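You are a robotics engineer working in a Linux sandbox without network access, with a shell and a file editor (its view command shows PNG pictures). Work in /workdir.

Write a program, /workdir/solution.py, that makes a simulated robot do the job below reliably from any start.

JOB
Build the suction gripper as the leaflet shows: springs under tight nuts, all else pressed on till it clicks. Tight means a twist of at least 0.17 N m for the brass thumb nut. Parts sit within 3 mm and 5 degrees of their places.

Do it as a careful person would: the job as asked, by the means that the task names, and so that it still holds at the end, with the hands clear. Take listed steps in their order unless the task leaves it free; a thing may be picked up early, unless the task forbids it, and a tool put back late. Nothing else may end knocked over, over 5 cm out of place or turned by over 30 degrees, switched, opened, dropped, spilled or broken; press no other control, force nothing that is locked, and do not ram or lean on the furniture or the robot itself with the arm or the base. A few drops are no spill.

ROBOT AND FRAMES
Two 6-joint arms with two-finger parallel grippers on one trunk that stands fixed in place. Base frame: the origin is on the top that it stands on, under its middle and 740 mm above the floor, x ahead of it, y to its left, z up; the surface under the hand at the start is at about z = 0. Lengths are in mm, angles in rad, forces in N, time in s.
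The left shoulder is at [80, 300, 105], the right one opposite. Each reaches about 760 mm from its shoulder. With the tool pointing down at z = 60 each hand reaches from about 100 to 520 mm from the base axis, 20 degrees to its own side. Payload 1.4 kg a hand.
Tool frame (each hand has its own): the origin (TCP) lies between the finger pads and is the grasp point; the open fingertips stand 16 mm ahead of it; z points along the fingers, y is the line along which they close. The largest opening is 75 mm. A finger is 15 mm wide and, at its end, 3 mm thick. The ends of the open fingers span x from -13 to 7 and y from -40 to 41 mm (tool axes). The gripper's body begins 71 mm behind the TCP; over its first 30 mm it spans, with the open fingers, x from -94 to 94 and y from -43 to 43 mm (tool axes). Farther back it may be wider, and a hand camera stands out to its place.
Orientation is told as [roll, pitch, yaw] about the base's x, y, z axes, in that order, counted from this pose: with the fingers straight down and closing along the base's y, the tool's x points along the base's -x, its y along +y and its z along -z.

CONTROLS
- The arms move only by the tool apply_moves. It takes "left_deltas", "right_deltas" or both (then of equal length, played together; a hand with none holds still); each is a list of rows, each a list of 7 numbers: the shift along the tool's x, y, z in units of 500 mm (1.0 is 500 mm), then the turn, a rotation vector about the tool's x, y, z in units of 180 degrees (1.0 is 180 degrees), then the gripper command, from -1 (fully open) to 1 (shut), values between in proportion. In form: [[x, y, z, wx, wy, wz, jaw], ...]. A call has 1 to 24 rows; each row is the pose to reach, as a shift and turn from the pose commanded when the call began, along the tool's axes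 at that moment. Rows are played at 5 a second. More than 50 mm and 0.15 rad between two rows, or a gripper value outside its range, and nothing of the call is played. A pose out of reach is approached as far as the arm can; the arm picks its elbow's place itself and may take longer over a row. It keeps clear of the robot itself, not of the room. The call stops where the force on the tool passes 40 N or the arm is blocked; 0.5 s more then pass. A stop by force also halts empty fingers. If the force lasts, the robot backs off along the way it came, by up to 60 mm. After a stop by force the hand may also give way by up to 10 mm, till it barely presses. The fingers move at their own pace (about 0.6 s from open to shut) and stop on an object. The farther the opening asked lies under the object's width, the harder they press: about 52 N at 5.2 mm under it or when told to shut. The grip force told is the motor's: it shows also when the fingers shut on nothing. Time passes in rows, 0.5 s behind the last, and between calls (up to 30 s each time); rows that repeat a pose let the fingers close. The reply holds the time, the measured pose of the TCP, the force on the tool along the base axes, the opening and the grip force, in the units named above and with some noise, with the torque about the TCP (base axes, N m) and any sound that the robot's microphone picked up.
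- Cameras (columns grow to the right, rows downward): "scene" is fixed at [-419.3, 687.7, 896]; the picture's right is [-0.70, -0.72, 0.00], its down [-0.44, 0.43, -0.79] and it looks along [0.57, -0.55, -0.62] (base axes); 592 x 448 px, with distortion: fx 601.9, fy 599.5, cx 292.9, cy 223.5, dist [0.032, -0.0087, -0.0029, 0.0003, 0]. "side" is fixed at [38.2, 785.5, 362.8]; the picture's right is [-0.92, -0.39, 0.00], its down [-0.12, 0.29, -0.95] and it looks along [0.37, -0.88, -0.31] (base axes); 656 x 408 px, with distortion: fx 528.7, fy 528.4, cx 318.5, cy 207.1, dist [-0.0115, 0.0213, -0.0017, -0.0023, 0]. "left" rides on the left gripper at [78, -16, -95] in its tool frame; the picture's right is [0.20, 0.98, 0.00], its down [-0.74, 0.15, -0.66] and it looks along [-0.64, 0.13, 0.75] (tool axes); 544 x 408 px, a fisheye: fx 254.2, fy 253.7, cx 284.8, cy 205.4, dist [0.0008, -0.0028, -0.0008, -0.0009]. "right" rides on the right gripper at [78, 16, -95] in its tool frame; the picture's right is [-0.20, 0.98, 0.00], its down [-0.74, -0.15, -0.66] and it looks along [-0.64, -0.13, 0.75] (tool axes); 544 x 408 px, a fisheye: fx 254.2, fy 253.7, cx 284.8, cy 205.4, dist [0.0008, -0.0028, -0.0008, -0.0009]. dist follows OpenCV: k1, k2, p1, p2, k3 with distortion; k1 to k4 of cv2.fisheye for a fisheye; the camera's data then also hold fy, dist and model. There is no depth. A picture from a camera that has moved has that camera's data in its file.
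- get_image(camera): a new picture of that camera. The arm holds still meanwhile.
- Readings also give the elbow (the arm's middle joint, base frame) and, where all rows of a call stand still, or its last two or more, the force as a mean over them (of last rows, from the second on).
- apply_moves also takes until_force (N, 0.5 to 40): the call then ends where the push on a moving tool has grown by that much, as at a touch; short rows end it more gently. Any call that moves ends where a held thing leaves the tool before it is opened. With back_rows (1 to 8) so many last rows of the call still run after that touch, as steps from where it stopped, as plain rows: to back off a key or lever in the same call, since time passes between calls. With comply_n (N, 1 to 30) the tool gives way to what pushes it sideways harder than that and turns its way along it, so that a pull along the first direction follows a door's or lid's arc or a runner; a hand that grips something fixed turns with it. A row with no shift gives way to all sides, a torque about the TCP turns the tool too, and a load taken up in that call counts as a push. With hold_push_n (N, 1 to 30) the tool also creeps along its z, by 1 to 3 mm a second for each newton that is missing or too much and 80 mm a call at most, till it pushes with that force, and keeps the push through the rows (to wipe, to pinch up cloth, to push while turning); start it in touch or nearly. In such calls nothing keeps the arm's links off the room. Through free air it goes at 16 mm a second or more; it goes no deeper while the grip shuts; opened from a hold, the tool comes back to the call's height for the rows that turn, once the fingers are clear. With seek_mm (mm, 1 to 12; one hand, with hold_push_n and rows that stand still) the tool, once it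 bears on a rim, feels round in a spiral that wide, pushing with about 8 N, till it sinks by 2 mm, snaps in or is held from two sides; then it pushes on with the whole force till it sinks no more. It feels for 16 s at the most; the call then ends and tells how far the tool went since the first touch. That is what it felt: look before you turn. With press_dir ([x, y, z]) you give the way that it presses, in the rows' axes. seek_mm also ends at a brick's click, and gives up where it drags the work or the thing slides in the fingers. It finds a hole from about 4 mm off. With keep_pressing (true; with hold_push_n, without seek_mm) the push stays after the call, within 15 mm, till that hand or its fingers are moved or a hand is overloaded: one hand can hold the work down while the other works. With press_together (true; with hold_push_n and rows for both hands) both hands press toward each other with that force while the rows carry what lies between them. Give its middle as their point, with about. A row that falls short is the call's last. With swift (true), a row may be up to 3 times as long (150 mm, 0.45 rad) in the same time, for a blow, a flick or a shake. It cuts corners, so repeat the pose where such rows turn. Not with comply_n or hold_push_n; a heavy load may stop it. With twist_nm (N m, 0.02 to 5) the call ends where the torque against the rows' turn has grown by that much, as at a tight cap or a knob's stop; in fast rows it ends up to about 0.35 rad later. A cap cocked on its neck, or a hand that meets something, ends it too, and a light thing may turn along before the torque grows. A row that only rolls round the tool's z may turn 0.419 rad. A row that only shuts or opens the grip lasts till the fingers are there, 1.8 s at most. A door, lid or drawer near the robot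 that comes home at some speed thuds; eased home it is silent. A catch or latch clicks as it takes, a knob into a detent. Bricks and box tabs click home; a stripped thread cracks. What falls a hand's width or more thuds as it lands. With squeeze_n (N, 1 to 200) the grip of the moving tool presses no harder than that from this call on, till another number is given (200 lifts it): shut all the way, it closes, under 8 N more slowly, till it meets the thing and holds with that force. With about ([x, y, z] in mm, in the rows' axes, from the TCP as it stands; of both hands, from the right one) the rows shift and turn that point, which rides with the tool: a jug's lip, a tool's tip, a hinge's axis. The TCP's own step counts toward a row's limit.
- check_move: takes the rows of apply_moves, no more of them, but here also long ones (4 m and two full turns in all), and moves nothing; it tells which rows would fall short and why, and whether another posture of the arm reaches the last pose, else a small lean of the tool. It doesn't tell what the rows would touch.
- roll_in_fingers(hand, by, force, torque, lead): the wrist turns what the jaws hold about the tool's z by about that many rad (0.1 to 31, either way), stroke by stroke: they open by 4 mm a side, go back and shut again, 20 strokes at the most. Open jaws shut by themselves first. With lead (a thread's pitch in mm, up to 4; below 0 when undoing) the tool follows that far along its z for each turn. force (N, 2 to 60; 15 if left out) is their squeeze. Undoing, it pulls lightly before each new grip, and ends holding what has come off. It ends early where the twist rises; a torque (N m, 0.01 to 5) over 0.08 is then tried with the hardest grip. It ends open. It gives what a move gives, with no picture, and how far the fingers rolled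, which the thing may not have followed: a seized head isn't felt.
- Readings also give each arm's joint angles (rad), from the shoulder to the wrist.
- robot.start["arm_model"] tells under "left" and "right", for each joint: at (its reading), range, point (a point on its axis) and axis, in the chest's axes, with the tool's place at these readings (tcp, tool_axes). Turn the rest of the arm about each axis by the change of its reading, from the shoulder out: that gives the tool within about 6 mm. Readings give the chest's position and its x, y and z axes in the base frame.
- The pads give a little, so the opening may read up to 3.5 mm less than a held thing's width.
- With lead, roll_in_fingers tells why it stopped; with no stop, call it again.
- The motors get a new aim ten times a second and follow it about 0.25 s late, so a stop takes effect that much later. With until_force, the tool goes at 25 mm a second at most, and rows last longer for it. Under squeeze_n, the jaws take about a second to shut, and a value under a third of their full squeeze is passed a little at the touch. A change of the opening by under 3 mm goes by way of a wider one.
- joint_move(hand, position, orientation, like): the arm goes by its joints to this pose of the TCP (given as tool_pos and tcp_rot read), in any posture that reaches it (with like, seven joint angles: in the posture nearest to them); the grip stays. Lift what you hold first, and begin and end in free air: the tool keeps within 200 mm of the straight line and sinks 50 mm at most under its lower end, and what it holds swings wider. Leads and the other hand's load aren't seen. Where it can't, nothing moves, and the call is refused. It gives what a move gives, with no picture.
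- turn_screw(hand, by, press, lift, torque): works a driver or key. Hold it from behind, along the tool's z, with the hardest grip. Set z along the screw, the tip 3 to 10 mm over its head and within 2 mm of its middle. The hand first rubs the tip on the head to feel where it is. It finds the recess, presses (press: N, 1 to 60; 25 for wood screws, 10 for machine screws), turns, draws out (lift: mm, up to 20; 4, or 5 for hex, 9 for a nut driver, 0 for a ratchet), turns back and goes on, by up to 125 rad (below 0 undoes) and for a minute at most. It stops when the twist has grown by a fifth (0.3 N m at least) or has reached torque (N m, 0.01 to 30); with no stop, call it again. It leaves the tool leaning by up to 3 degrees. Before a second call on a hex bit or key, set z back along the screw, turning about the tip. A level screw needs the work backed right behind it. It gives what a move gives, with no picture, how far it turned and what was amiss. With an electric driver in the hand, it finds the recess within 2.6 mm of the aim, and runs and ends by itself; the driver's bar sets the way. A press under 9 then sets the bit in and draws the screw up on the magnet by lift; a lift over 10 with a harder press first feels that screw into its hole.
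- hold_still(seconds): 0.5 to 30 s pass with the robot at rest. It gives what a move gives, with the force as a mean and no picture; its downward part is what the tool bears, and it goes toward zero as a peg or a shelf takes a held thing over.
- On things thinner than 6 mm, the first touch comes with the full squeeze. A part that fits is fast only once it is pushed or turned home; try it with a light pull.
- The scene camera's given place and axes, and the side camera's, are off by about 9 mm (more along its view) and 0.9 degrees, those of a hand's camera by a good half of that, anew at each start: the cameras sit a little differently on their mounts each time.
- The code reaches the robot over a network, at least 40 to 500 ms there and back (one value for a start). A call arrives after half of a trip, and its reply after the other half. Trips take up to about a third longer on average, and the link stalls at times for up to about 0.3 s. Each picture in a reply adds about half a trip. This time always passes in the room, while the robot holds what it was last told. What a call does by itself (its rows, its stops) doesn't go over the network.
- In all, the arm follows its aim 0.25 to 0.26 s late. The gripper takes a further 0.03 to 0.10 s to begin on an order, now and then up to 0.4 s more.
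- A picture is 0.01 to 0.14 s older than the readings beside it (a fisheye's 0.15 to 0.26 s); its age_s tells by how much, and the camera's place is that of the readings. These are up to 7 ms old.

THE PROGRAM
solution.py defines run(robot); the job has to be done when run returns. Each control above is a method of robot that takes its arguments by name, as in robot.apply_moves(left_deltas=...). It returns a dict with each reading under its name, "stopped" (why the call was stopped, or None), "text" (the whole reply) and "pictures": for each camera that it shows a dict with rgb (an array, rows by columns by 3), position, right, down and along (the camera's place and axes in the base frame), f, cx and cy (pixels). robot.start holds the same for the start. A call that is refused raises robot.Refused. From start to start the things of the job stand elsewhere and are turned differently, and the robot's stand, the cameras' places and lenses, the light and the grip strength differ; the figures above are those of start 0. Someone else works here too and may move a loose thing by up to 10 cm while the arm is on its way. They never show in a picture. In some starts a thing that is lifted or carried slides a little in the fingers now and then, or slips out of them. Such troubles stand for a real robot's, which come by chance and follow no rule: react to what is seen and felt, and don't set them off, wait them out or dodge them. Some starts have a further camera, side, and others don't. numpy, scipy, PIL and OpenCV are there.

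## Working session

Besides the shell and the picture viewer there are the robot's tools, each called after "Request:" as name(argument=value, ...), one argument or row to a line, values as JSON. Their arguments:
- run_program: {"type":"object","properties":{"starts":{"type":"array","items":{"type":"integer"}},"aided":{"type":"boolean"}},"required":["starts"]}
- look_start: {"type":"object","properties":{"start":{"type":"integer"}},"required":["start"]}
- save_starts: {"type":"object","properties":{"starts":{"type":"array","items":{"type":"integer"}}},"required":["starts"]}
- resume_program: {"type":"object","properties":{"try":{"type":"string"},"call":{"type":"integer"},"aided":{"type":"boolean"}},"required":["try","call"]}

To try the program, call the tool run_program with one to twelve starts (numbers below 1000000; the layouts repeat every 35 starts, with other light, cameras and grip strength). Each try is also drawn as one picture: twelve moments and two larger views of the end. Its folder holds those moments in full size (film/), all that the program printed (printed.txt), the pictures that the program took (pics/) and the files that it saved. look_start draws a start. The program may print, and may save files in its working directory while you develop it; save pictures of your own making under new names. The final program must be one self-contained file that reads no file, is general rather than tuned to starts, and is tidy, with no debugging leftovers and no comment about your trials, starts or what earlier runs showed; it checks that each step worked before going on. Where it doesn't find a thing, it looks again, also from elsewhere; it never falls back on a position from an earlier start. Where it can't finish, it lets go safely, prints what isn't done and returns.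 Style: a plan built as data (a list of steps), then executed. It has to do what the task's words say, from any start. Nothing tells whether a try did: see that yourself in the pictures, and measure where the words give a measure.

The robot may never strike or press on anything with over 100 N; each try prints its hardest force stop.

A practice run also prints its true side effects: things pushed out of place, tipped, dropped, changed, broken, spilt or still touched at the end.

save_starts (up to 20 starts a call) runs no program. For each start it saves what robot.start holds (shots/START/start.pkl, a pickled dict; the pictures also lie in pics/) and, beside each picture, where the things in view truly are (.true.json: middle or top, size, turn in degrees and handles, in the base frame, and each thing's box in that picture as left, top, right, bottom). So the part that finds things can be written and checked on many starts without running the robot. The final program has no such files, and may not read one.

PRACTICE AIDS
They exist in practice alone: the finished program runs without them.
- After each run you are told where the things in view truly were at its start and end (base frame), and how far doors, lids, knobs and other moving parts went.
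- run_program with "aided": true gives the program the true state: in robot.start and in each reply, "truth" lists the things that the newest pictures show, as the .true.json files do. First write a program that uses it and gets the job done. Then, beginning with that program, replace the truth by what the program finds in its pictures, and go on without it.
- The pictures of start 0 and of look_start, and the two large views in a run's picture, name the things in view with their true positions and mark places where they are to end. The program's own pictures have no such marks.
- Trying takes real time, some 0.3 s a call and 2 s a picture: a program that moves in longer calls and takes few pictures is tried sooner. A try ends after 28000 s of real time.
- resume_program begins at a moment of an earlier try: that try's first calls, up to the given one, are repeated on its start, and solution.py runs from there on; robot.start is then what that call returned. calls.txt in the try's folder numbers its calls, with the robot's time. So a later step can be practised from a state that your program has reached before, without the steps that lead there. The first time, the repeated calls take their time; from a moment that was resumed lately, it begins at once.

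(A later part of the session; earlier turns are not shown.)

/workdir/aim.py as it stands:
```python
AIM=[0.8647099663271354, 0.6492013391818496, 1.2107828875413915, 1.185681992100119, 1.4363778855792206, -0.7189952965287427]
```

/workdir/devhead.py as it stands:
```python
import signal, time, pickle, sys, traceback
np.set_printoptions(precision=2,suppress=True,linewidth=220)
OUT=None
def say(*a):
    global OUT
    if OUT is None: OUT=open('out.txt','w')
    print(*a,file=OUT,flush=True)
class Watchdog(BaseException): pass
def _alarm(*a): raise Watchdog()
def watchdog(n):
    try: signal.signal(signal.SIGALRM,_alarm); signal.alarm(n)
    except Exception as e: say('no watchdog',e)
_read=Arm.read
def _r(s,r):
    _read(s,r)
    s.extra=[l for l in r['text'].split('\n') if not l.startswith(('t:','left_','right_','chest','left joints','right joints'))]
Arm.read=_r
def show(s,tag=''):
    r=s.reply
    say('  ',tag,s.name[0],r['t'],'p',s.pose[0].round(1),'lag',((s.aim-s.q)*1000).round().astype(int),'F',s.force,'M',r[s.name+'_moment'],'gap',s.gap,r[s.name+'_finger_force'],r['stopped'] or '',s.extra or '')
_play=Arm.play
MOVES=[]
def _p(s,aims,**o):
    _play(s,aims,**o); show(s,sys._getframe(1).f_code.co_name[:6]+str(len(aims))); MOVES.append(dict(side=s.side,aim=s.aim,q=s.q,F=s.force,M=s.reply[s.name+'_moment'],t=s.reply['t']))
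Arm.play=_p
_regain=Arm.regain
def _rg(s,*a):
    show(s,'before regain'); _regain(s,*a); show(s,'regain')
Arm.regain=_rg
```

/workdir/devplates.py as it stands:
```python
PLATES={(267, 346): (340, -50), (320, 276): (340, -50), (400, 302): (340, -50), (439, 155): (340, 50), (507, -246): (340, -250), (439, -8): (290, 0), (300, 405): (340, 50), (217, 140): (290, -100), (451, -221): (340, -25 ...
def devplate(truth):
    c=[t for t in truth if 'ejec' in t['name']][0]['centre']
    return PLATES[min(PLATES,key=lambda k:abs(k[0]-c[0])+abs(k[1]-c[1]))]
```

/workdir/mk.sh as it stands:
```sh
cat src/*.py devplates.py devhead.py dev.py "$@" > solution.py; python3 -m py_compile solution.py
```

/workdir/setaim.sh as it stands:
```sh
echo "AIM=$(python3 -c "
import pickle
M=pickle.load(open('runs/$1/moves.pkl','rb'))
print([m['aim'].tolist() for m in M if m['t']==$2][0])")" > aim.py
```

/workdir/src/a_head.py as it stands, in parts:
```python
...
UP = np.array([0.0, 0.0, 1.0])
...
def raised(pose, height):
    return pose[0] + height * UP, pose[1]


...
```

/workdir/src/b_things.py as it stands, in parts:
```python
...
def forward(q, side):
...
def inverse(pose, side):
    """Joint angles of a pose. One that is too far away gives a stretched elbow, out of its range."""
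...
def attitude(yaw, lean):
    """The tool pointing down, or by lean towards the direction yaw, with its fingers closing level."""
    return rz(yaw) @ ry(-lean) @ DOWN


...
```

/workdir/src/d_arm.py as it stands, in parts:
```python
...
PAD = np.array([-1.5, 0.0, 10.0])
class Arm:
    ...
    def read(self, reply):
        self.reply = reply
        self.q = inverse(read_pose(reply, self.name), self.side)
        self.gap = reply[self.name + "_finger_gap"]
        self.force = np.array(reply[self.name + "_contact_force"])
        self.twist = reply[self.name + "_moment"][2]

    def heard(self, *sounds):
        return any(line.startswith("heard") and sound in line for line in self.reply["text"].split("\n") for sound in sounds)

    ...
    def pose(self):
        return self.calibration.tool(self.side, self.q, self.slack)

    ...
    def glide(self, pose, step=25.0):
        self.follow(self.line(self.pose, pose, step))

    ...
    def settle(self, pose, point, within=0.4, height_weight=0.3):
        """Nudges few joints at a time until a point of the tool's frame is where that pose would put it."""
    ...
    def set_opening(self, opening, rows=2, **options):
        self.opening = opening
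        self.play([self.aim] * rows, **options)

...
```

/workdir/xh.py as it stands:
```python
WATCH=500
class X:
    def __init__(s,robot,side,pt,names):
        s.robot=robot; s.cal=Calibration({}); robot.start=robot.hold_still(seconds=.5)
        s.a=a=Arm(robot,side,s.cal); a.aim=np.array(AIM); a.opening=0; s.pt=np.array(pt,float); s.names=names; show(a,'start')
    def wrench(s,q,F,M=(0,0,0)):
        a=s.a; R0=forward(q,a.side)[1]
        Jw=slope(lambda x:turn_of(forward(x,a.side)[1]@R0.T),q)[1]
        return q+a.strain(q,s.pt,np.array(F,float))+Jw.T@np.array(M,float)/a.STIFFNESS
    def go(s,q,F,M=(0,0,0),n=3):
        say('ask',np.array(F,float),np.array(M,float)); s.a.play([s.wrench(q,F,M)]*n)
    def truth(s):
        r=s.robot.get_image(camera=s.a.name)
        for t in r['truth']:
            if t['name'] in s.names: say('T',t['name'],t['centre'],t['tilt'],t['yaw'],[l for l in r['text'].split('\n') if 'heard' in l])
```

```bash
cd /workdir && cat $(ls -d runs/* | tail -1)/out.txt | cut -c1-170 | sed -e ':a;/^ask/{N;s/\n */ /}' | sed 's/gap [0-9. ]*//'
```

```text
   start l 231.3 p [340.7 -18.7  69.9] lag [ 0 19 23 -3  0 -4] F [ 1.2 -0.9  6.3] M [0.01, -0.08, 0.02] 
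relax
   main2 l 232.4 p [341.6 -17.9  70. ] lag [2 1 0 0 1 0] F [-0.2  0.5  0.7] M [0.0, -0.05, 0.02] 
T vacuum ejector [340.0, -26.0, 66.0] 0 90.0 []
[[ 0.01  1.   -0.01]
 [ 0.98 -0.02 -0.18]
 [-0.18 -0.01 -0.98]]
My
ask [0. 0. 0.] [0.  0.1 0. ] go3 l 233.9 p [341.8 -17.7  70. ] lag [ 1  1  0  7 -8  2] F [0.7 0.1 1. ] M [0.01, -0.09, 0.06] 
ask [0. 0. 0.] [0.  0.2 0. ] go3 l 235.2 p [340.9 -18.7  69.8] lag [ -1   1   3  12 -14   4] F [ 0.2 -0.5 -0.1] M [0.0, -0.1, 0.02] 
ask [0. 0. 0.] [0.  0.3 0. ] go3 l 236.5 p [341.1 -18.5  69.8] lag [ -1   2   3  18 -21   6] F [-0.3 -0.2 -1.2] M [-0.01, -0.11, 0.01] 
ask [0. 0. 0.] [0.  0.4 0. ] go3 l 237.8 p [341.5 -17.7  69.9] lag [  1   3   4  24 -27   8] F [ 0.4 -0.3 -0.3] M [0.03, -0.11, 0.01] 
ask [0. 0. 0.] [0.  0.5 0. ] go3 l 239.1 p [341.4 -17.5  69.9] lag [  1   4   4  30 -34  10] F [-0.3  0.4 -0.4] M [0.05, -0.17, 0.0] 
ask [0. 0. 0.] [0.  0.7 0. ] go3 l 240.3 p [340.5 -17.3  69.8] lag [  0   6   4  41 -49  12] F [ 1.3 -0.1  0. ] M [0.09, -0.24, -0.04] 
ask [0. 0. 0.] [0.  0.9 0. ] go3 l 241.6 p [340.6 -16.7  69.9] lag [  2   6   8  49 -61  18] F [1.1 0.6 0.1] M [0.19, -0.3, -0.07] 
ask [0. 0. 0.] [0. 0. 0.] go3 l 242.9 p [341.9 -17.4  69.8] lag [ 2 -1  1 -1  1 -1] F [ 0.1 -1.3  1.4] M [0.13, -0.16, -0.02] 
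Mx
ask [0. 0. 0.] [0.1 0.  0. ] go3 l 244.2 p [341.2 -18.1  69.9] lag [ 0  2 -1  9  6  0] F [ 0.2 -1.4  1.2] M [0.05, -0.1, -0.05] 
ask [0. 0. 0.] [0.2 0.  0. ] go3 l 245.5 p [341.6 -17.9  69.9] lag [ 1  1  2 14 12  0] F [-0.1  0.2 -0.5] M [0.03, -0.07, 0.04] 
ask [0. 0. 0.] [0.3 0.  0. ] go3 l 246.8 p [341.9 -17.4  69.8] lag [ 1  1  4 20 17  1] F [-0.5 -0.1 -0.9] M [-0.01, -0.07, -0.01] 
ask [0. 0. 0.] [0.4 0.  0. ] go3 l 248.1 p [341.7 -17.3  69.8] lag [ 1  3  3 28 22  1] F [-0.1 -0.8 -0.5] M [0.01, -0.04, -0.01] 
ask [0. 0. 0.] [0.5 0.  0. ] go3 l 249.4 p [341.2 -17.3  69.8] lag [ 0  3  6 33 28  2] F [-0.7 -0.6 -0.2] M [-0.04, -0.01, 0.03] 
ask [0. 0. 0.] [0.7 0.  0. ] go3 l 250.7 p [341.3 -16.3  69.9] lag [ 1  7  5 48 39  0] F [-0.2 -0.4 -0.6] M [-0.11, -0.01, -0.02] 
ask [0. 0. 0.] [0.9 0.  0. ] go3 l 251.9 p [341.5 -15.8  69.9] lag [ 1  9  6 63 52  3] F [ 0.4 -1.4  1.1] M [-0.14, -0.01, 0.06] 
ask [0. 0. 0.] [0. 0. 0.] go3 l 253.2 p [342.3 -17.2  69.8] lag [ 2  0 -1  1  0 -1] F [-0.9  1.  -1.1] M [-0.07, 0.0, 0.0] 
Fx
ask [2. 0. 0.] [0. 0. 0.] go3 l 254.5 p [341.4 -18.1  69.8] lag [ -6  -1  -5 -33  24 -10] F [-1.  -0.9  0.9] M [-0.06, 0.03, 0.02] 
ask [4. 0. 0.] [0. 0. 0.] go3 l 255.8 p [342.  -17.9  69.8] lag [-13  -3  -7 -68  53 -17] F [-4.7 -0.3 -1.1] M [-0.05, 0.04, -0.01] 
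ask [6. 0. 0.] [0. 0. 0.] go3 l 257.1 p [342.8 -17.8  69.8] lag [ -20   -4  -11 -102   79  -26] F [-5.   0.2 -0.6] M [-0.02, 0.1, -0.01] 
ask [8. 0. 0.] [0. 0. 0.] go3 l 258.4 p [343.5 -17.8  69.4] lag [ -28   -5  -15 -134  107  -34] F [-7.7  1.4 -0.7] M [-0.04, 0.1, -0.02] 
ask [10.  0.  0.] [0. 0. 0.] go3 l 259.7 p [344.  -17.9  69.4] lag [ -36   -7  -19 -168  134  -45] F [-10.6   2.2  -2.3] M [-0.02, 0.14, -0.04] 
ask [14.  0.  0.] [0. 0. 0.] go3 l 261.0 p [345.2 -17.6  69.4] lag [ -50   -9  -26 -236  189  -63] F [-14.1   1.   -2.4] M [-0.05, 0.22, -0.05] 
ask [18.  0.  0.] [0. 0. 0.] go3 l 262.2 p [346.2 -17.8  69.5] lag [ -66  -12  -33 -304  244  -80] F [-19.5   2.2  -2. ] M [-0.09, 0.27, -0.07] 
ask [0. 0. 0.] [0. 0. 0.] go3 l 264.1 p [340.6 -18.5  70.1] lag [-1 -1  2 -3 -1  0] F [-0.7  1.  -0.9] M [0.0, -0.04, 0.0] 
Fy
ask [0. 2. 0.] [0. 0. 0.] go3 l 265.4 p [340.9 -17.4  69.8] lag [-5  0  6 36 20  0] F [-0.8 -1.8 -0.4] M [-0.06, -0.05, -0.02] 
ask [0. 4. 0.] [0. 0. 0.] go3 l 266.7 p [340.6 -16.2  69.7] lag [-11   1  11  72  43  -1] F [ 0.5 -2.8 -1.1] M [-0.09, 0.01, 0.04] 
ask [0. 6. 0.] [0. 0. 0.] go3 l 268.0 p [340.9 -15.6  70.2] lag [-17   2  17 109  67   1] F [-0.4 -4.4 -0.9] M [-0.16, 0.0, 0.03] 
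ask [0. 8. 0.] [0. 0. 0.] go3 l 269.3 p [341.2 -15.1  70. ] lag [-24   3  20 151  89   1] F [ 0.4 -6.9 -0.1] M [-0.12, 0.03, 0.04] 
ask [ 0. 10.  0.] [0. 0. 0.] go3 l 270.6 p [341.5 -14.2  69.8] lag [-30   4  25 190 112   2] F [ 0.4 -9.3  0.4] M [-0.18, 0.04, 0.02] 
ask [ 0. 14.  0.] [0. 0. 0.] go3 l 271.8 p [341.6 -13.3  69.8] lag [-44   5  35 268 159   3] F [  1.  -14.    0.1] M [-0.17, 0.16, 0.03] 
ask [ 0. 18.  0.] [0. 0. 0.] go3 l 273.1 p [342.1 -12.2  69.8] lag [-57   9  43 320 205   4] F [ -0.1 -17.7   0.4] M [-0.25, 0.16, 0.02] 
ask [0. 0. 0.] [0. 0. 0.] go3 l 275.0 p [342.1 -17.4  69.8] lag [ 1 -1  2 -2 -1  1] F [-0.1  0.1 -1.7] M [0.02, 0.06, 0.01] 
Mz
ask [0. 0. 0.] [0.  0.  0.1] go3 l 276.3 p [341.7 -17.8  69.9] lag [ 0 -1  2 -2  0  8] F [-0.3  0.4 -0.8] M [-0.02, 0.02, -0.01] 
ask [0. 0. 0.] [0.  0.  0.2] go3 l 277.6 p [341.7 -17.7  69.9] lag [-1 -1  2 -2  1 16] F [-0.3  0.5 -0.7] M [0.04, 0.02, -0.02] 
ask [0. 0. 0.] [0.  0.  0.3] go3 l 278.9 p [341.6 -17.8  69.9] lag [-2 -1  2 -2  2 27] F [-0.2 -0.6 -0.9] M [0.02, -0.02, -0.11] 
ask [0. 0. 0.] [0.  0.  0.4] go3 l 280.1 p [341.5 -17.8  69.9] lag [-3 -1  2 -2  4 36] F [ 0.9 -1.4 -0.8] M [0.13, -0.09, -0.17] 
ask [0. 0. 0.] [0.  0.  0.5] go3 l 281.4 p [341.3 -18.1  69.8] lag [-4 -1  1 -1  5 44] F [-0.9  0.3 -1.6] M [0.09, -0.17, -0.28] 
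ask [0. 0. 0.] [0.  0.  0.7] go3 l 282.7 p [341.2 -18.   69.8] lag [-6 -1  2 -2  7 62] F [-0.1 -0.8 -0.5] M [0.11, -0.16, -0.47] 
ask [0. 0. 0.] [0.  0.  0.9] go3 l 284.0 p [341.2 -18.   69.9] lag [-9  0  0  1  7 79] F [-0.2 -0.1 -1.1] M [0.08, -0.16, -0.61] 
ask [0. 0. 0.] [0. 0. 0.] go3 l 285.3 p [340.7 -18.5  69.9] lag [-1 -1  2 -1 -2 -6] F [ 0.  -0.3 -0.6] M [0.02, 0.0, -0.02] ['heard: pop']
END 71s cpu 1
```

```bash
cd /workdir && cat > x1.py <<'EOF'
def main(robot):
    x=X(robot,-1,(1,0,24),('vacuum ejector','silencer')); a=x.a
    x.truth(); q0=inverse(raised(forward(a.q,-1),-3),-1); z0=a.pose[0][2]
    for f in(6,8,10,12,14,17):
        x.go(q0,(0,0,-f))
        if a.heard('snap'): break
    for k in range(3): x.go(q0,(0,0,-f),n=1)
    x.truth(); q0=a.q.copy()
    x.go(q0,(0,0,0)); x.go(q0,(0,0,0))
    for f in(3,5,7,9,11,13,16):
        x.go(q0,(0,0,f),n=6)
        if a.heard('pop') or a.pose[0][2]>z0+5: break
    x.truth()
EOF
sh setaim.sh 012_start0 340.1; sh mk.sh aim.py xh.py x1.py; cat > last.sh <<'EOF'
cat $(ls -d runs/* | tail -1)/out.txt | cut -c1-170 | sed -e ':a;/^ask/{N;s/\n */ /}' | sed 's/gap [0-9. ]*//'; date
EOF
```

```text
(no output)
```

Request:
resume_program(
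  try="012_start0",
  call=217,
  aided=true,
)

```text
start 0: the program ran to its end; ended at 361 s after 17 calls; force stops 0; side effects: sg silencer is still touched; picture: runs/016_start0/film.png
truly, at the start (base frame, mm): spring middle [467.0, 189.0, 13.0], turned 146.0 degrees; spring middle [338.0, 86.0, 13.0], turned 8.0 degrees; spring middle [472.0, 150.0, 13.0], turned 6.0 degrees; spring middle [524.0, 244.0, 13.0], turned 174.0 degrees; vacuum ejector middle [267.0, 346.0, 16.0], turned -85.0 degrees; silencer middle [526.0, -48.0, 13.0], turned 155.0 degrees; box probe middle [413.0, -222.0, 26.0], turned 116.0 degrees; blanking cap middle [213.0, -235.0, 9.0], turned -144.0 degrees; blanking cap middle [486.0, -305.0, 9.0], turned -180.0 degrees; brass thumb nut middle [364.0, 246.0, 8.0], turned -115.0 degrees; suction cup middle [468.0, -153.0, 19.0], turned -72.0 degrees; brass thumb nut middle [205.0, -21.0, 8.0], turned 35.0 degrees; suction cup middle [383.0, -380.0, 19.0], turned 17.0 degrees; brass thumb nut middle [294.0, 170.0, 8.0], turned -174.0 degrees; suction cup middle [387.0, -509.0, 19.0], turned -13.0 degrees; brass thumb nut middle [529.0, 287.0, 8.0], turned 157.0 degrees
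truly, at the end (base frame, mm): spring middle [467.0, 189.0, 13.0], turned 146.0 degrees; spring middle [338.0, 86.0, 13.0], turned 8.0 degrees; spring middle [472.0, 150.0, 13.0], turned 6.0 degrees; spring middle [524.0, 244.0, 13.0], turned 174.0 degrees; vacuum ejector middle [351.0, -15.0, 85.0], turned 90.0 degrees; silencer middle [350.0, -16.0, 106.0], turned 172.0 degrees; box probe middle [413.0, -222.0, 26.0], turned 116.0 degrees; blanking cap middle [390.0, -50.0, 59.0], turned -107.0 degrees; blanking cap middle [290.0, -50.0, 59.0], turned -131.0 degrees; brass thumb nut middle [364.0, 246.0, 8.0], turned -115.0 degrees; suction cup middle [468.0, -153.0, 19.0], turned -72.0 degrees; brass thumb nut middle [205.0, -21.0, 8.0], turned 35.0 degrees; suction cup middle [383.0, -380.0, 19.0], turned 17.0 degrees; brass thumb nut middle [294.0, 170.0, 8.0], turned -174.0 degrees; suction cup middle [387.0, -509.0, 19.0], turned -13.0 degrees; brass thumb nut middle [529.0, 287.0, 8.0], turned 157.0 degrees
```

```bash
cd /workdir && sh last.sh
```

```text
   start r 341.2 p [332.1 -23.9 101.4] lag [ 1 14 17 23  3 -4] F [1.2 1.3 1.1] M [-0.02, 0.02, -0.02] 
T vacuum ejector [340.0, -26.0, 66.0] 0 90.0 []
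T silencer [340.0, -26.0, 90.0] 1 172.0 []
ask [ 0.  0. -6.] [0. 0. 0.] go3 r 342.8 p [332.4 -24.   98.9] lag [ 2 24 30 18  4 -1] F [0.4 0.4 3.5] M [-0.01, 0.01, -0.02] 
ask [ 0.  0. -8.] [0. 0. 0.] go3 r 344.1 p [332.5 -23.9  97.8] lag [ 2 33 34 31  5 -1] F [1.6 1.9 9. ] M [0.03, -0.01, -0.03] ['heard: snap']
ask [ 0.  0. -8.] [0. 0. 0.] go1 r 345.0 p [332.5 -24.1  97.7] lag [ 2 33 33 32  5 -1] F [0.  0.9 8.6] M [0.02, -0.08, -0.04] ['heard: pop']
ask [ 0.  0. -8.] [0. 0. 0.] go1 r 345.9 p [332.5 -24.1  97.7] lag [ 2 33 33 32  5 -1] F [0.5 0.6 9. ] M [0.04, -0.11, 0.03] 
ask [ 0.  0. -8.] [0. 0. 0.] go1 r 346.8 p [332.5 -24.1  97.7] lag [ 2 33 33 32  5 -1] F [0.6 0.8 9. ] M [0.04, -0.12, 0.04] 
T vacuum ejector [340.0, -26.0, 66.0] 0 90.0 []
T silencer [340.0, -26.0, 87.0] 1 172.0 []
ask [0. 0. 0.] [0. 0. 0.] go3 r 348.3 p [333.  -24.2  98.3] lag [ 0  1  3 -1 -4 -2] F [ 0.1 -0.4  2.4] M [-0.02, -0.01, 0.0] 
ask [0. 0. 0.] [0. 0. 0.] go3 r 349.6 p [333.2 -24.3  98.3] lag [ 1  2  0  2 -3 -1] F [1.  0.  1.4] M [0.06, -0.01, 0.0] 
ask [0. 0. 3.] [0. 0. 0.] go6 r 351.5 p [333.  -24.3  98.2] lag [  0 -12  -8 -13  -3  -1] F [-1.2  0.3 -0.4] M [0.01, 0.02, 0.0] 
ask [0. 0. 5.] [0. 0. 0.] go6 r 353.4 p [332.7 -23.4  99.1] lag [ -1 -20 -15 -20  -4   1] F [-1.6 -0.6  1. ] M [-0.02, 0.02, 0.01] 
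ask [0. 0. 7.] [0. 0. 0.] go6 r 355.3 p [333.4 -24.  100.1] lag [  1 -28 -19 -31  -5  -1] F [-1.6 -1.7 -1.8] M [-0.01, 0.03, -0.01] 
ask [0. 0. 9.] [0. 0. 0.] go6 r 357.2 p [334.4 -24.6 100.8] lag [  2 -38 -24 -41  -5   0] F [-1.7 -0.4 -3.1] M [-0.03, 0.0, -0.02] 
ask [ 0.  0. 11.] [0. 0. 0.] go6 r 359.1 p [333.5 -23.8 102.3] lag [  0 -46 -27 -54  -7  -1] F [-1.1 -2.1 -1.9] M [-0.04, 0.04, 0.02] 
ask [ 0.  0. 13.] [0. 0. 0.] go6 r 360.9 p [342.5 -15.4 118. ] lag [  1 -33 -15 -31  -6   1] F [ 0.1  0.  -0.7] M [-0.04, 0.02, 0.0] 
T vacuum ejector [351.0, -15.0, 85.0] 4 90.0 []
T silencer [350.0, -16.0, 106.0] 4 172.0 []
END 157s cpu 1
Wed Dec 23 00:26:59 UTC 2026
```

```bash
cd /workdir && cat > x1.py <<'EOF'
def main(robot):
    x=X(robot,-1,(1,0,24),('vacuum ejector','silencer')); a=x.a
    x.truth(); q0=inverse(raised(forward(a.q,-1),-3),-1); z0=a.pose[0][2]
    x.go(q0,(0,0,-12),n=12)
    x.go(q0,(0,0,-12),n=1)
    q0=a.q.copy()
    x.go(q0,(0,0,0)); x.go(q0,(0,0,-15),n=6)
    for f in(7,9,11,12):
        x.go(q0,(0,0,f),n=4); x.truth()
        x.go(q0,(0,0,-3),n=3)
        x.go(q0,(0,0,-14),n=6)
        if a.heard('snap'): break
    x.go(q0,(0,0,-14),n=3)
    x.go(q0,(0,0,0))
    for f in(3,5,7,9,11,13,16):
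        x.go(q0,(0,0,f),n=6)
        if a.heard('pop') or a.pose[0][2]>z0+5: break
    x.truth()
EOF
sh mk.sh aim.py xh.py x1.py
```

```text
(no output)
```

Request:
resume_program(
  try="012_start0",
  call=217,
  aided=true,
)

```text
start 0: the program ran to its end; ended at 388 s after 32 calls; force stops 0; side effects: sg silencer is still touched; picture: runs/017_start0/film.png
truly, at the start (base frame, mm): spring middle [467.0, 189.0, 13.0], turned 146.0 degrees; spring middle [338.0, 86.0, 13.0], turned 8.0 degrees; spring middle [472.0, 150.0, 13.0], turned 6.0 degrees; spring middle [524.0, 244.0, 13.0], turned 174.0 degrees; vacuum ejector middle [267.0, 346.0, 16.0], turned -85.0 degrees; silencer middle [526.0, -48.0, 13.0], turned 155.0 degrees; box probe middle [413.0, -222.0, 26.0], turned 116.0 degrees; blanking cap middle [213.0, -235.0, 9.0], turned -144.0 degrees; blanking cap middle [486.0, -305.0, 9.0], turned -180.0 degrees; brass thumb nut middle [364.0, 246.0, 8.0], turned -115.0 degrees; suction cup middle [468.0, -153.0, 19.0], turned -72.0 degrees; brass thumb nut middle [205.0, -21.0, 8.0], turned 35.0 degrees; suction cup middle [383.0, -380.0, 19.0], turned 17.0 degrees; brass thumb nut middle [294.0, 170.0, 8.0], turned -174.0 degrees; suction cup middle [387.0, -509.0, 19.0], turned -13.0 degrees; brass thumb nut middle [529.0, 287.0, 8.0], turned 157.0 degrees
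truly, at the end (base frame, mm): spring middle [467.0, 189.0, 13.0], turned 146.0 degrees; spring middle [338.0, 86.0, 13.0], turned 8.0 degrees; spring middle [472.0, 150.0, 13.0], turned 6.0 degrees; spring middle [524.0, 244.0, 13.0], turned 174.0 degrees; vacuum ejector middle [356.0, -10.0, 97.0], turned 90.0 degrees; silencer middle [355.0, -12.0, 118.0], turned 172.0 degrees; box probe middle [413.0, -222.0, 26.0], turned 116.0 degrees; blanking cap middle [390.0, -50.0, 59.0], turned -107.0 degrees; blanking cap middle [290.0, -50.0, 59.0], turned -131.0 degrees; brass thumb nut middle [364.0, 246.0, 8.0], turned -115.0 degrees; suction cup middle [468.0, -153.0, 19.0], turned -72.0 degrees; brass thumb nut middle [205.0, -21.0, 8.0], turned 35.0 degrees; suction cup middle [383.0, -380.0, 19.0], turned 17.0 degrees; brass thumb nut middle [294.0, 170.0, 8.0], turned -174.0 degrees; suction cup middle [387.0, -509.0, 19.0], turned -13.0 degrees; brass thumb nut middle [529.0, 287.0, 8.0], turned 157.0 degrees
```

```bash
cd /workdir && sh last.sh; cat > x1.py <<'EOF'
def main(robot):
    x=X(robot,-1,(1,0,24),('vacuum ejector','silencer')); a=x.a
    x.truth(); q0=inverse(raised(forward(a.q,-1),-3),-1); z0=a.pose[0][2]
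    x.go(q0,(0,0,-5),n=3); x.go(a.q,(0,0,0),n=1); P=a.pose; say(P[1])
    a.set_opening(34); x.truth()
    a.glide(raised(P,30),10); a.set_opening(0,4)
    base=P[0]+P[1]@x.pt; top=base+26*UP
    T=(top-P[1]@(0,0,16),P[1])
    a.glide(raised(T,5),5); a.settle(raised(T,5),PAD,1.0)
    a.glide(raised(T,0),3); q1=a.q.copy(); x.pt=np.array([0,0,16.])
    for f in(6,9,12,15):
        x.go(q1,(0,0,-f))
        if a.heard('snap'): break
    for k in range(2): x.go(q1,(0,0,-f),n=3)
    x.go(q1,(0,0,0)); a.glide(raised(T,8),5); a.set_opening(34); x.truth()
    a.glide(P,8); a.settle(P,PAD,1.0); a.set_opening(0,5); q0=a.q.copy(); x.pt=np.array([1,0,24.])
    for f in(0,3,5,7,9,11,13,16):
        x.go(q0,(0,0,f),n=6)
        if a.heard('pop') or a.pose[0][2]>z0+5: break
    x.truth()
EOF
sh mk.sh aim.py xh.py x1.py
```

```text
   start r 341.2 p [332.1 -23.9 101.4] lag [ 1 14 17 23  3 -4] F [1.2 1.3 1.1] M [-0.02, 0.02, -0.02] 
T vacuum ejector [340.0, -26.0, 66.0] 0 90.0 []
T silencer [340.0, -26.0, 90.0] 1 172.0 []
ask [  0.   0. -12.] [0. 0. 0.] go12 r 344.6 p [331.8 -23.7  97.1] lag [ 1 50 49 47  6  0] F [-0.3 -0.3 11.9] M [0.07, -0.12, -0.02] ['heard: snap, pop']
ask [  0.   0. -12.] [0. 0. 0.] go1 r 345.5 p [331.8 -23.7  97.1] lag [ 1 50 49 47  6  0] F [-0.1  0.  11.5] M [0.1, -0.12, -0.02] 
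ask [0. 0. 0.] [0. 0. 0.] go3 r 347.0 p [332.6 -23.9  98.4] lag [ 0  4  1  2 -4 -2] F [-0.5  0.2  0.6] M [0.06, -0.06, -0.04] 
ask [  0.   0. -15.] [0. 0. 0.] go6 r 349.1 p [332.1 -25.   96.7] lag [ 2 72 53 62  3 -1] F [ 0.8  0.8 14.4] M [0.1, -0.21, -0.01] 
ask [0. 0. 7.] [0. 0. 0.] go4 r 351.0 p [333.1 -24.   98.7] lag [  1 -26 -25 -25  -5   0] F [ 0.6  1.  -2.8] M [-0.03, -0.02, -0.03] 
T vacuum ejector [340.0, -26.0, 66.0] 0 90.0 []
T silencer [340.0, -26.0, 87.0] 0 172.0 []
ask [ 0.  0. -3.] [0. 0. 0.] go3 r 352.5 p [332.9 -23.9  98.7] lag [ 1 17 13 13 -2 -1] F [ 0.   0.3 -0.3] M [0.03, -0.03, 0.0] 
ask [  0.   0. -14.] [0. 0. 0.] go6 r 354.6 p [332.7 -24.9  96.8] lag [ 2 65 52 57  3 -1] F [ 0.6  0.6 13.6] M [0.17, -0.17, 0.0] 
ask [0. 0. 9.] [0. 0. 0.] go4 r 356.5 p [333.4 -23.7 101. ] lag [  1 -36 -23 -41  -5   0] F [-0.6 -1.8 -2.5] M [-0.04, 0.03, -0.01] 
T vacuum ejector [340.0, -26.0, 68.0] 0 90.0 []
T silencer [340.0, -26.0, 89.0] 0 172.0 []
ask [ 0.  0. -3.] [0. 0. 0.] go3 r 358.2 p [332.9 -24.1  99.9] lag [ 1 17 17  8 -2 -1] F [0.8 0.2 1.4] M [0.02, -0.03, 0.0] 
ask [  0.   0. -14.] [0. 0. 0.] go6 r 360.3 p [332.5 -25.   96.6] lag [ 2 62 56 52  3 -1] F [-0.2 -0.1 12.5] M [0.14, -0.17, -0.02] 
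ask [ 0.  0. 11.] [0. 0. 0.] go4 r 362.2 p [334.1 -24.9 105.3] lag [  3 -35 -29 -53  -6   0] F [-2.1 -1.5 -2.8] M [-0.05, 0.04, -0.01] 
T vacuum ejector [340.0, -26.0, 72.0] 0 90.0 []
T silencer [340.0, -26.0, 93.0] 0 172.0 []
ask [ 0.  0. -3.] [0. 0. 0.] go3 r 364.0 p [332.4 -23.7  99.1] lag [ 0 14 20  5 -1  0] F [-0.5 -0.5  3. ] M [0.03, -0.02, -0.02] 
ask [  0.   0. -14.] [0. 0. 0.] go6 r 366.1 p [331.2 -23.6  96.6] lag [-1 62 56 52  3 -2] F [ 1.   0.7 14.5] M [0.16, -0.16, 0.02] 
ask [ 0.  0. 12.] [0. 0. 0.] go4 r 367.9 p [334.2 -25.2 106.2] lag [  3 -35 -35 -54  -7   0] F [-2.2 -2.1 -2.8] M [-0.04, 0.03, -0.04] 
T vacuum ejector [340.0, -26.0, 73.0] 1 90.0 []
T silencer [340.0, -26.0, 94.0] 1 172.0 []
ask [ 0.  0. -3.] [0. 0. 0.] go3 r 369.7 p [331.4 -23.2 101.9] lag [-2 24 15  8 -3 -2] F [ 1.2  0.5 -0.5] M [0.0, -0.02, -0.01] 
ask [  0.   0. -14.] [0. 0. 0.] go6 r 371.8 p [331.3 -24.8  96.4] lag [ 1 69 45 60  3 -2] F [-0.9  0.5 12. ] M [0.01, -0.16, 0.0] 
ask [  0.   0. -14.] [0. 0. 0.] go3 r 373.1 p [331.3 -24.8  96.4] lag [ 1 69 45 60  3 -2] F [-1.4 -0.4 12.6] M [0.03, -0.17, -0.04] 
ask [0. 0. 0.] [0. 0. 0.] go3 r 374.6 p [331.8 -23.5  98.2] lag [-1  4  0  2 -3 -1] F [-0.8 -1.   0.5] M [0.0, 0.02, -0.01] 
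ask [0. 0. 3.] [0. 0. 0.] go6 r 376.4 p [331.9 -23.7  98.1] lag [ -1  -8 -12  -9  -4  -2] F [-0.2 -0.6 -1.6] M [-0.01, 0.01, 0.0] 
ask [0. 0. 5.] [0. 0. 0.] go6 r 378.3 p [332.  -23.8  98.7] lag [ -1 -15 -21 -16  -5  -2] F [ 0.3  0.3 -0.6] M [-0.04, -0.04, -0.02] 
ask [0. 0. 7.] [0. 0. 0.] go6 r 380.2 p [332.5 -23.4 100.2] lag [ -1 -25 -21 -29  -7  -2] F [-1.4 -0.9 -2.4] M [-0.03, 0.03, -0.06] 
ask [0. 0. 9.] [0. 0. 0.] go6 r 382.1 p [332.9 -23.7 100.9] lag [  0 -33 -28 -37  -6  -3] F [-1.4 -2.3 -3.4] M [-0.03, 0.02, -0.03] 
ask [ 0.  0. 11.] [0. 0. 0.] go6 r 384.0 p [332.8 -23.6 102.6] lag [ -1 -38 -34 -47  -8  -1] F [-0.5 -1.3 -2.8] M [0.0, 0.04, 0.01] 
ask [ 0.  0. 13.] [0. 0. 0.] go6 r 385.9 p [333.4 -23.8 106.1] lag [  1 -45 -33 -63  -7  -1] F [-0.5 -2.  -2.8] M [-0.06, 0.04, 0.03] 
ask [ 0.  0. 16.] [0. 0. 0.] go6 r 387.8 p [346.9 -11.3 129.3] lag [  2 -29 -12 -29  -9   0] F [ 0.2  0.2 -0.6] M [-0.03, -0.01, -0.04] 
T vacuum ejector [356.0, -10.0, 97.0] 7 90.0 []
T silencer [355.0, -12.0, 118.0] 7 172.0 []
END 71s cpu 1
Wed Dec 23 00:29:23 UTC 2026
```

Request:
resume_program(
  try="012_start0",
  call=217,
  aided=true,
)

```text
start 0: the program ran to its end; ended at 377 s after 29 calls; force stops 0; side effects: sg silencer is still touched; picture: runs/018_start0/film.png
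truly, at the start (base frame, mm): spring middle [467.0, 189.0, 13.0], turned 146.0 degrees; spring middle [338.0, 86.0, 13.0], turned 8.0 degrees; spring middle [472.0, 150.0, 13.0], turned 6.0 degrees; spring middle [524.0, 244.0, 13.0], turned 174.0 degrees; vacuum ejector middle [267.0, 346.0, 16.0], turned -85.0 degrees; silencer middle [526.0, -48.0, 13.0], turned 155.0 degrees; box probe middle [413.0, -222.0, 26.0], turned 116.0 degrees; blanking cap middle [213.0, -235.0, 9.0], turned -144.0 degrees; blanking cap middle [486.0, -305.0, 9.0], turned -180.0 degrees; brass thumb nut middle [364.0, 246.0, 8.0], turned -115.0 degrees; suction cup middle [468.0, -153.0, 19.0], turned -72.0 degrees; brass thumb nut middle [205.0, -21.0, 8.0], turned 35.0 degrees; suction cup middle [383.0, -380.0, 19.0], turned 17.0 degrees; brass thumb nut middle [294.0, 170.0, 8.0], turned -174.0 degrees; suction cup middle [387.0, -509.0, 19.0], turned -13.0 degrees; brass thumb nut middle [529.0, 287.0, 8.0], turned 157.0 degrees
truly, at the end (base frame, mm): spring middle [467.0, 189.0, 13.0], turned 146.0 degrees; spring middle [338.0, 86.0, 13.0], turned 8.0 degrees; spring middle [472.0, 150.0, 13.0], turned 6.0 degrees; spring middle [524.0, 244.0, 13.0], turned 174.0 degrees; vacuum ejector middle [340.0, -26.0, 66.0], turned 90.0 degrees; silencer middle [340.0, -26.0, 88.0], turned 171.0 degrees; box probe middle [413.0, -222.0, 26.0], turned 116.0 degrees; blanking cap middle [390.0, -50.0, 59.0], turned -107.0 degrees; blanking cap middle [290.0, -50.0, 59.0], turned -131.0 degrees; brass thumb nut middle [364.0, 246.0, 8.0], turned -115.0 degrees; suction cup middle [468.0, -153.0, 19.0], turned -72.0 degrees; brass thumb nut middle [205.0, -21.0, 8.0], turned 35.0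 degrees; suction cup middle [383.0, -380.0, 19.0], turned 17.0 degrees; brass thumb nut middle [294.0, 170.0, 8.0], turned -174.0 degrees; suction cup middle [387.0, -509.0, 19.0], turned -13.0 degrees; brass thumb nut middle [529.0, 287.0, 8.0], turned 157.0 degrees
```

```bash
cd /workdir && sh last.sh
```

```text
   start r 341.2 p [332.1 -23.9 101.4] lag [ 1 14 17 23  3 -4] F [1.2 1.3 1.1] M [-0.02, 0.02, -0.02] 
T vacuum ejector [340.0, -26.0, 66.0] 0 90.0 []
T silencer [340.0, -26.0, 90.0] 1 172.0 []
ask [ 0.  0. -5.] [0. 0. 0.] go3 r 342.8 p [332.5 -24.1  99.4] lag [ 2 23 23 18  4  0] F [0.5 0.4 1.8] M [-0.02, 0.02, -0.02] 
ask [0. 0. 0.] [0. 0. 0.] go1 r 343.7 p [332.4 -24.1  99.8] lag [ 0  0  3 -2 -2  1] F [0.4 0.5 0.8] M [0.03, 0.04, 0.0] 
[[-0.69 -0.69  0.23]
 [-0.65  0.73  0.22]
 [-0.32  0.   -0.95]]
   set_op2 r 345.0 p [332.2 -24.   99.7] lag [-1  0  3 -2 -2  0] F [ 0.3 -0.1  1. ] M [-0.04, 0.01, -0.01] 
T vacuum ejector [340.0, -26.0, 66.0] 0 90.0 []
T silencer [340.0, -26.0, 88.0] 0 172.0 []
   follow5 r 346.9 p [331.8 -24.  129.9] lag [ -1  19 -21  18  -2   1] F [-0.7 -1.5 -1. ] M [0.01, 0.01, -0.01] 
   set_op4 r 348.6 p [330.9 -24.4 130.1] lag [ -1  18 -18  11  -2   1] F [-1.9 -0.7 -0.8] M [0.01, -0.02, 0.0] 
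   follow3 r 349.9 p [332.2 -24.  124.5] lag [ -5  20  21 -30  -3  -1] F [ 0.  -0.1  0.7] M [-0.05, 0.04, -0.02] 
   settle2 r 351.1 p [335.2 -21.8 121.9] lag [ -3  17  14 -21  -1 -10] F [-0.1  0.7  0.5] M [-0.01, 0.02, -0.04] 
   settle2 r 352.2 p [333.6 -23.3 120. ] lag [ -2 -25  15 -10   0   9] F [3.2 0.9 2.2] M [0.01, 0.05, 0.01] ['heard: snap']
   follow2 r 353.2 p [333.6 -22.7 120.2] lag [  4 -27  27 -32   1 -14] F [1.  0.5 2.1] M [-0.02, 0.01, 0.0] 
ask [ 0.  0. -6.] [0. 0. 0.] go3 r 354.5 p [333.8 -23.3 119.5] lag [ 2 26 20 25  1  0] F [-0.9 -0.1  1.8] M [0.02, 0.0, 0.01] 
ask [ 0.  0. -9.] [0. 0. 0.] go3 r 355.8 p [333.6 -23.3 119. ] lag [ 2 39 31 37  1 -2] F [1.5 1.6 5.2] M [-0.04, 0.03, 0.01] 
ask [  0.   0. -12.] [0. 0. 0.] go3 r 357.1 p [333. -23. 118.] lag [ 1 51 41 49  2 -3] F [-1.3  0.1  8.7] M [0.02, -0.05, 0.0] 
ask [  0.   0. -15.] [0. 0. 0.] go3 r 358.4 p [331.7 -22.8 117.8] lag [ 0 65 52 60  5 -2] F [ 0.3  0.  12.7] M [-0.01, -0.02, -0.02] 
ask [  0.   0. -15.] [0. 0. 0.] go3 r 359.7 p [331.7 -22.8 117.8] lag [ 0 65 52 60  5 -2] F [-0.7  1.  12.5] M [-0.03, 0.03, 0.0] 
ask [  0.   0. -15.] [0. 0. 0.] go3 r 361.0 p [331.7 -22.8 117.8] lag [ 0 65 52 60  5 -2] F [-0.1  0.3 13. ] M [-0.01, -0.02, -0.03] 
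ask [0. 0. 0.] [0. 0. 0.] go3 r 362.4 p [333.7 -23.2 119.4] lag [ 2 -2 -1  0 -2 -2] F [-1.2 -0.6  0.4] M [-0.01, -0.04, 0.03] 
   follow3 r 363.7 p [333.4 -22.3 125.8] lag [  0 -24 -19  18  -3 -17] F [ 0.1 -0.1 -0.9] M [0.03, 0.01, 0.0] 
   set_op2 r 365.0 p [334.4 -23.1 126.1] lag [  2 -25 -16  17  -1 -10] F [-0.5  0.1 -1.9] M [0.03, -0.01, -0.05] 
T vacuum ejector [340.0, -26.0, 66.0] 0 90.0 []
T silencer [340.0, -26.0, 87.0] 0 172.0 []
   follow5 r 366.9 p [332.1 -24.5  97.6] lag [  5 -29  16 -19  -1  11] F [2.1 2.1 0.4] M [-0.03, 0.02, 0.02] 
   set_op5 r 368.8 p [332.3 -24.3  97.6] lag [  5 -28  14 -17  -2   9] F [2.3 0.7 0.2] M [-0.04, 0.08, 0.03] 
ask [0. 0. 0.] [0. 0. 0.] go6 r 370.7 p [331.9 -23.8  96.9] lag [ 1 -2  0  0 -1  0] F [ 0.8  0.  -0.9] M [0.0, 0.02, 0.02] 
ask [0. 0. 3.] [0. 0. 0.] go6 r 372.6 p [331.6 -23.8  96.9] lag [  0 -15 -11 -12  -2   0] F [-0.3 -0.9 -3. ] M [0.04, 0.04, 0.01] 
ask [0. 0. 5.] [0. 0. 0.] go6 r 374.5 p [331.9 -23.8  97.4] lag [  0 -25 -16 -23  -2   1] F [-0.4 -1.5 -5. ] M [0.03, -0.03, 0.03] 
ask [0. 0. 7.] [0. 0. 0.] go6 r 376.4 p [332.8 -24.   98.7] lag [  1 -32 -22 -30  -5   2] F [-0.7 -1.6 -0.8] M [0.01, 0.01, 0.02] ['heard: pop']
T vacuum ejector [340.0, -26.0, 66.0] 0 90.0 []
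T silencer [340.0, -26.0, 88.0] 0 171.0 []
END 45s cpu 1
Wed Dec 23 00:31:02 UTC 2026
```

```bash
cd /workdir && cat > x1.py <<'EOF'
def main(robot):
    x=X(robot,-1,(1,0,24),('vacuum ejector','silencer')); a=x.a
    a.set_opening(0,3,squeeze_n=14)
    x.truth(); q0=inverse(raised(forward(a.q,-1),-3),-1); z0=a.pose[0][2]
    x.go(q0,(0,0,-9),n=12); x.go(a.q,(0,0,0),n=1); P=a.pose
    a.set_opening(34); x.truth()
    say('open fingers on the ejector')
    base=P[0]+P[1]@x.pt; R=attitude(0,0.2); x.pt=np.array([0,0,16.])
    T=(base-R@x.pt,R)
    a.glide(raised(T,8),5); a.settle(raised(T,8),PAD,1.5)
    a.glide(raised(T,0),3); q1=a.q.copy()
    for f in(6,9,12,15,20):
        x.go(q1,(0,0,-f))
        if a.heard('snap'): break
    for k in range(2): x.go(q1,(0,0,-f),n=3)
    x.go(q1,(0,0,0)); a.glide(raised(T,8),5);  x.truth()
    a.glide(P,8); a.settle(P,PAD,1.0); a.set_opening(0,5,squeeze_n=200); q0=a.q.copy(); x.pt=np.array([1,0,24.])
    for f in(-6,-12,-18,0,3,5,7,9,11,13,16):
        x.go(q0,(0,0,f),n=6)
        if a.heard('pop') or a.pose[0][2]>z0+5: break
    x.truth()
EOF
sh mk.sh aim.py xh.py x1.py
```

```text
(no output)
```

Request:
resume_program(
  try="012_start0",
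  call=217,
  aided=true,
)

```text
start 0: the program ran to its end; ended at 383 s after 30 calls; force stops 0; side effects: sg silencer is still touched; picture: runs/019_start0/film.png
truly, at the start (base frame, mm): spring middle [467.0, 189.0, 13.0], turned 146.0 degrees; spring middle [338.0, 86.0, 13.0], turned 8.0 degrees; spring middle [472.0, 150.0, 13.0], turned 6.0 degrees; spring middle [524.0, 244.0, 13.0], turned 174.0 degrees; vacuum ejector middle [267.0, 346.0, 16.0], turned -85.0 degrees; silencer middle [526.0, -48.0, 13.0], turned 155.0 degrees; box probe middle [413.0, -222.0, 26.0], turned 116.0 degrees; blanking cap middle [213.0, -235.0, 9.0], turned -144.0 degrees; blanking cap middle [486.0, -305.0, 9.0], turned -180.0 degrees; brass thumb nut middle [364.0, 246.0, 8.0], turned -115.0 degrees; suction cup middle [468.0, -153.0, 19.0], turned -72.0 degrees; brass thumb nut middle [205.0, -21.0, 8.0], turned 35.0 degrees; suction cup middle [383.0, -380.0, 19.0], turned 17.0 degrees; brass thumb nut middle [294.0, 170.0, 8.0], turned -174.0 degrees; suction cup middle [387.0, -509.0, 19.0], turned -13.0 degrees; brass thumb nut middle [529.0, 287.0, 8.0], turned 157.0 degrees
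truly, at the end (base frame, mm): spring middle [467.0, 189.0, 13.0], turned 146.0 degrees; spring middle [338.0, 86.0, 13.0], turned 8.0 degrees; spring middle [472.0, 150.0, 13.0], turned 6.0 degrees; spring middle [524.0, 244.0, 13.0], turned 174.0 degrees; vacuum ejector middle [340.0, -26.0, 66.0], turned 90.0 degrees; silencer middle [340.0, -26.0, 89.0], turned 172.0 degrees; box probe middle [413.0, -222.0, 26.0], turned 116.0 degrees; blanking cap middle [390.0, -50.0, 59.0], turned -107.0 degrees; blanking cap middle [290.0, -50.0, 59.0], turned -131.0 degrees; brass thumb nut middle [364.0, 246.0, 8.0], turned -115.0 degrees; suction cup middle [468.0, -153.0, 19.0], turned -72.0 degrees; brass thumb nut middle [205.0, -21.0, 8.0], turned 35.0 degrees; suction cup middle [383.0, -380.0, 19.0], turned 17.0 degrees; brass thumb nut middle [294.0, 170.0, 8.0], turned -174.0 degrees; suction cup middle [387.0, -509.0, 19.0], turned -13.0 degrees; brass thumb nut middle [529.0, 287.0, 8.0], turned 157.0 degrees
```

```bash
cd /workdir && sh last.sh
```

```text
   start r 341.2 p [332.1 -23.9 101.4] lag [ 1 14 17 23  3 -4] F [1.2 1.3 1.1] M [-0.02, 0.02, -0.02] 
   set_op3 r 342.5 p [331.6 -23.4 101.3] lag [ 0 14 16 24  3 -5] F [2.1 1.8 1.6] M [0.02, 0.02, 0.0] 
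T vacuum ejector [340.0, -26.0, 66.0] 0 90.0 []
T silencer [340.0, -26.0, 90.0] 1 172.0 []
ask [ 0.  0. -9.] [0. 0. 0.] go12 r 345.9 p [332.1 -23.8  97.7] lag [ 2 40 34 39  5  1] F [0.8 1.5 9.3] M [0.03, -0.07, 0.01] ['heard: snap']
ask [0. 0. 0.] [0. 0. 0.] go1 r 347.0 p [331.9 -23.3  98.4] lag [-1  3  0  2 -3 -1] F [-0.7 -0.2  0.3] M [-0.02, -0.13, -0.02] 
   set_op2 r 348.3 p [332.2 -23.7  98.4] lag [ 0  3  0  2 -3 -2] F [0.8 0.1 0.2] M [0.01, 0.01, 0.01] 
T vacuum ejector [340.0, -26.0, 66.0] 0 90.0 []
T silencer [340.0, -26.0, 87.0] 0 172.0 []
open fingers on the ejector
   follow8 r 350.8 p [332.1 -17.4 100.5] lag [ -8  20 -17  16  15  17] F [-1.8 -1.8 -0.6] M [-0.02, -0.02, 0.03] 
   settle2 r 351.9 p [333.  -18.9  98.3] lag [ -9  21 -16  12   9  12] F [-1.4 -2.6 -0.4] M [0.03, 0.0, -0.03] 
   follow4 r 353.4 p [333.4 -19.7  92.4] lag [ -5  17  29 -35 -10  -8] F [0.7 1.  2.7] M [-0.01, 0.03, -0.01] 
ask [ 0.  0. -6.] [0. 0. 0.] go3 r 354.7 p [333.5 -20.   92.2] lag [-1 28 19  3  3 -1] F [0.1 0.6 2.9] M [0.05, 0.01, 0.0] 
ask [ 0.  0. -9.] [0. 0. 0.] go3 r 356.0 p [333.1 -19.7  91.7] lag [-2 40 30  3  5  0] F [-1.   0.2  5.5] M [0.09, 0.01, 0.02] 
ask [  0.   0. -12.] [0. 0. 0.] go3 r 357.2 p [332.9 -19.3  91.4] lag [-2 54 39  5  8  0] F [-0.3 -0.2  9.5] M [0.15, 0.06, 0.0] 
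ask [  0.   0. -15.] [0. 0. 0.] go3 r 358.5 p [333.  -19.5  90.8] lag [-2 67 48  7  8 -2] F [ 0.1  0.5 12.5] M [0.18, 0.05, 0.0] 
ask [  0.   0. -20.] [0. 0. 0.] go3 r 359.8 p [332.6 -19.6  90.1] lag [-2 89 63 11 14  0] F [ 0.6 -0.7 18.5] M [0.28, 0.05, 0.02] 
ask [  0.   0. -20.] [0. 0. 0.] go3 r 361.1 p [332.6 -19.6  90.1] lag [-2 89 63 11 14  0] F [-0.2 -1.1 18. ] M [0.27, 0.04, -0.01] 
ask [  0.   0. -20.] [0. 0. 0.] go3 r 362.4 p [332.6 -19.4  90.1] lag [-2 89 63 10 14  0] F [ 0.9 -0.2 17.2] M [0.32, 0.06, -0.03] 
ask [0. 0. 0.] [0. 0. 0.] go3 r 363.9 p [332.4 -19.1  92.4] lag [-3  2  0 -1  1 -1] F [-0.8 -0.7  4.1] M [0.06, 0.0, -0.04] 
   follow3 r 365.2 p [334.3 -20.1  97.6] lag [  0 -25 -21  16  17   8] F [ 0.2 -0.8 -0.8] M [0.05, 0.02, 0.04] 
T vacuum ejector [340.0, -26.0, 66.0] 0 90.0 []
T silencer [340.0, -26.0, 87.0] 0 172.0 []
   follow8 r 367.9 p [333.1 -24.5  96.2] lag [  6 -29  16 -17 -17 -16] F [2.1 2.  0.5] M [-0.02, 0.0, 0.0] 
   settle2 r 369.0 p [332.4 -24.1  98.6] lag [  9 -25   8 -10 -11 -13] F [0.9 1.5 0.8] M [-0.03, -0.05, -0.02] 
   set_op5 r 370.9 p [332.2 -24.   98.6] lag [  8 -26   8 -10 -12  -9] F [ 1.6  0.1 -0.9] M [-0.05, 0.0, -0.04] 
ask [ 0.  0. -6.] [0. 0. 0.] go6 r 372.9 p [331.8 -23.1  98.1] lag [ 1 23 24 26  1  0] F [1.6 0.9 6.5] M [0.02, -0.01, 0.01] 
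ask [  0.   0. -12.] [0. 0. 0.] go6 r 374.8 p [331.3 -23.3  97. ] lag [ 1 51 44 54  3  1] F [ 1.2  0.8 12.2] M [0.05, -0.06, -0.04] 
ask [  0.   0. -18.] [0. 0. 0.] go6 r 376.7 p [329.4 -23.8  95.7] lag [-1 79 62 78  3 -1] F [ 0.6  0.  15.8] M [0.04, -0.06, -0.04] 
ask [0. 0. 0.] [0. 0. 0.] go6 r 378.8 p [332.3 -24.1  98. ] lag [ 2 -2  0  0 -2  0] F [1.  0.2 0.4] M [-0.05, 0.0, -0.06] 
ask [0. 0. 3.] [0. 0. 0.] go6 r 380.7 p [332.5 -24.4  97.8] lag [  2 -17  -9 -15  -2   0] F [-0.3 -1.3 -3. ] M [0.0, -0.01, 0.02] 
ask [0. 0. 5.] [0. 0. 0.] go6 r 382.6 p [332.8 -24.   99.5] lag [  2 -24 -13 -26  -2   1] F [-1.1 -1.3 -0.9] M [0.01, 0.0, 0.0] ['heard: pop']
T vacuum ejector [340.0, -26.0, 66.0] 0 90.0 []
T silencer [340.0, -26.0, 88.0] 0 172.0 []
END 49s cpu 1
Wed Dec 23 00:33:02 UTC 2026
```

```bash
cd /workdir && python3 - <<'EOF'
s=open('x1.py').read()
s=s.replace("    a.set_opening(0,3,squeeze_n=14)\n","").replace("for f in(-6,-12,-18,0,3,5,7,9,11,13,16):","for f in(0,3,5,7,9,11,13,16):")
s+='''    for f in(0,-4,-8,-12,-12,0):
        x.go(q0,(0,0,f),n=6)
'''
open('x1.py','w').write(s)
EOF
sh mk.sh aim.py xh.py x1.py
```

```text
(no output)
```

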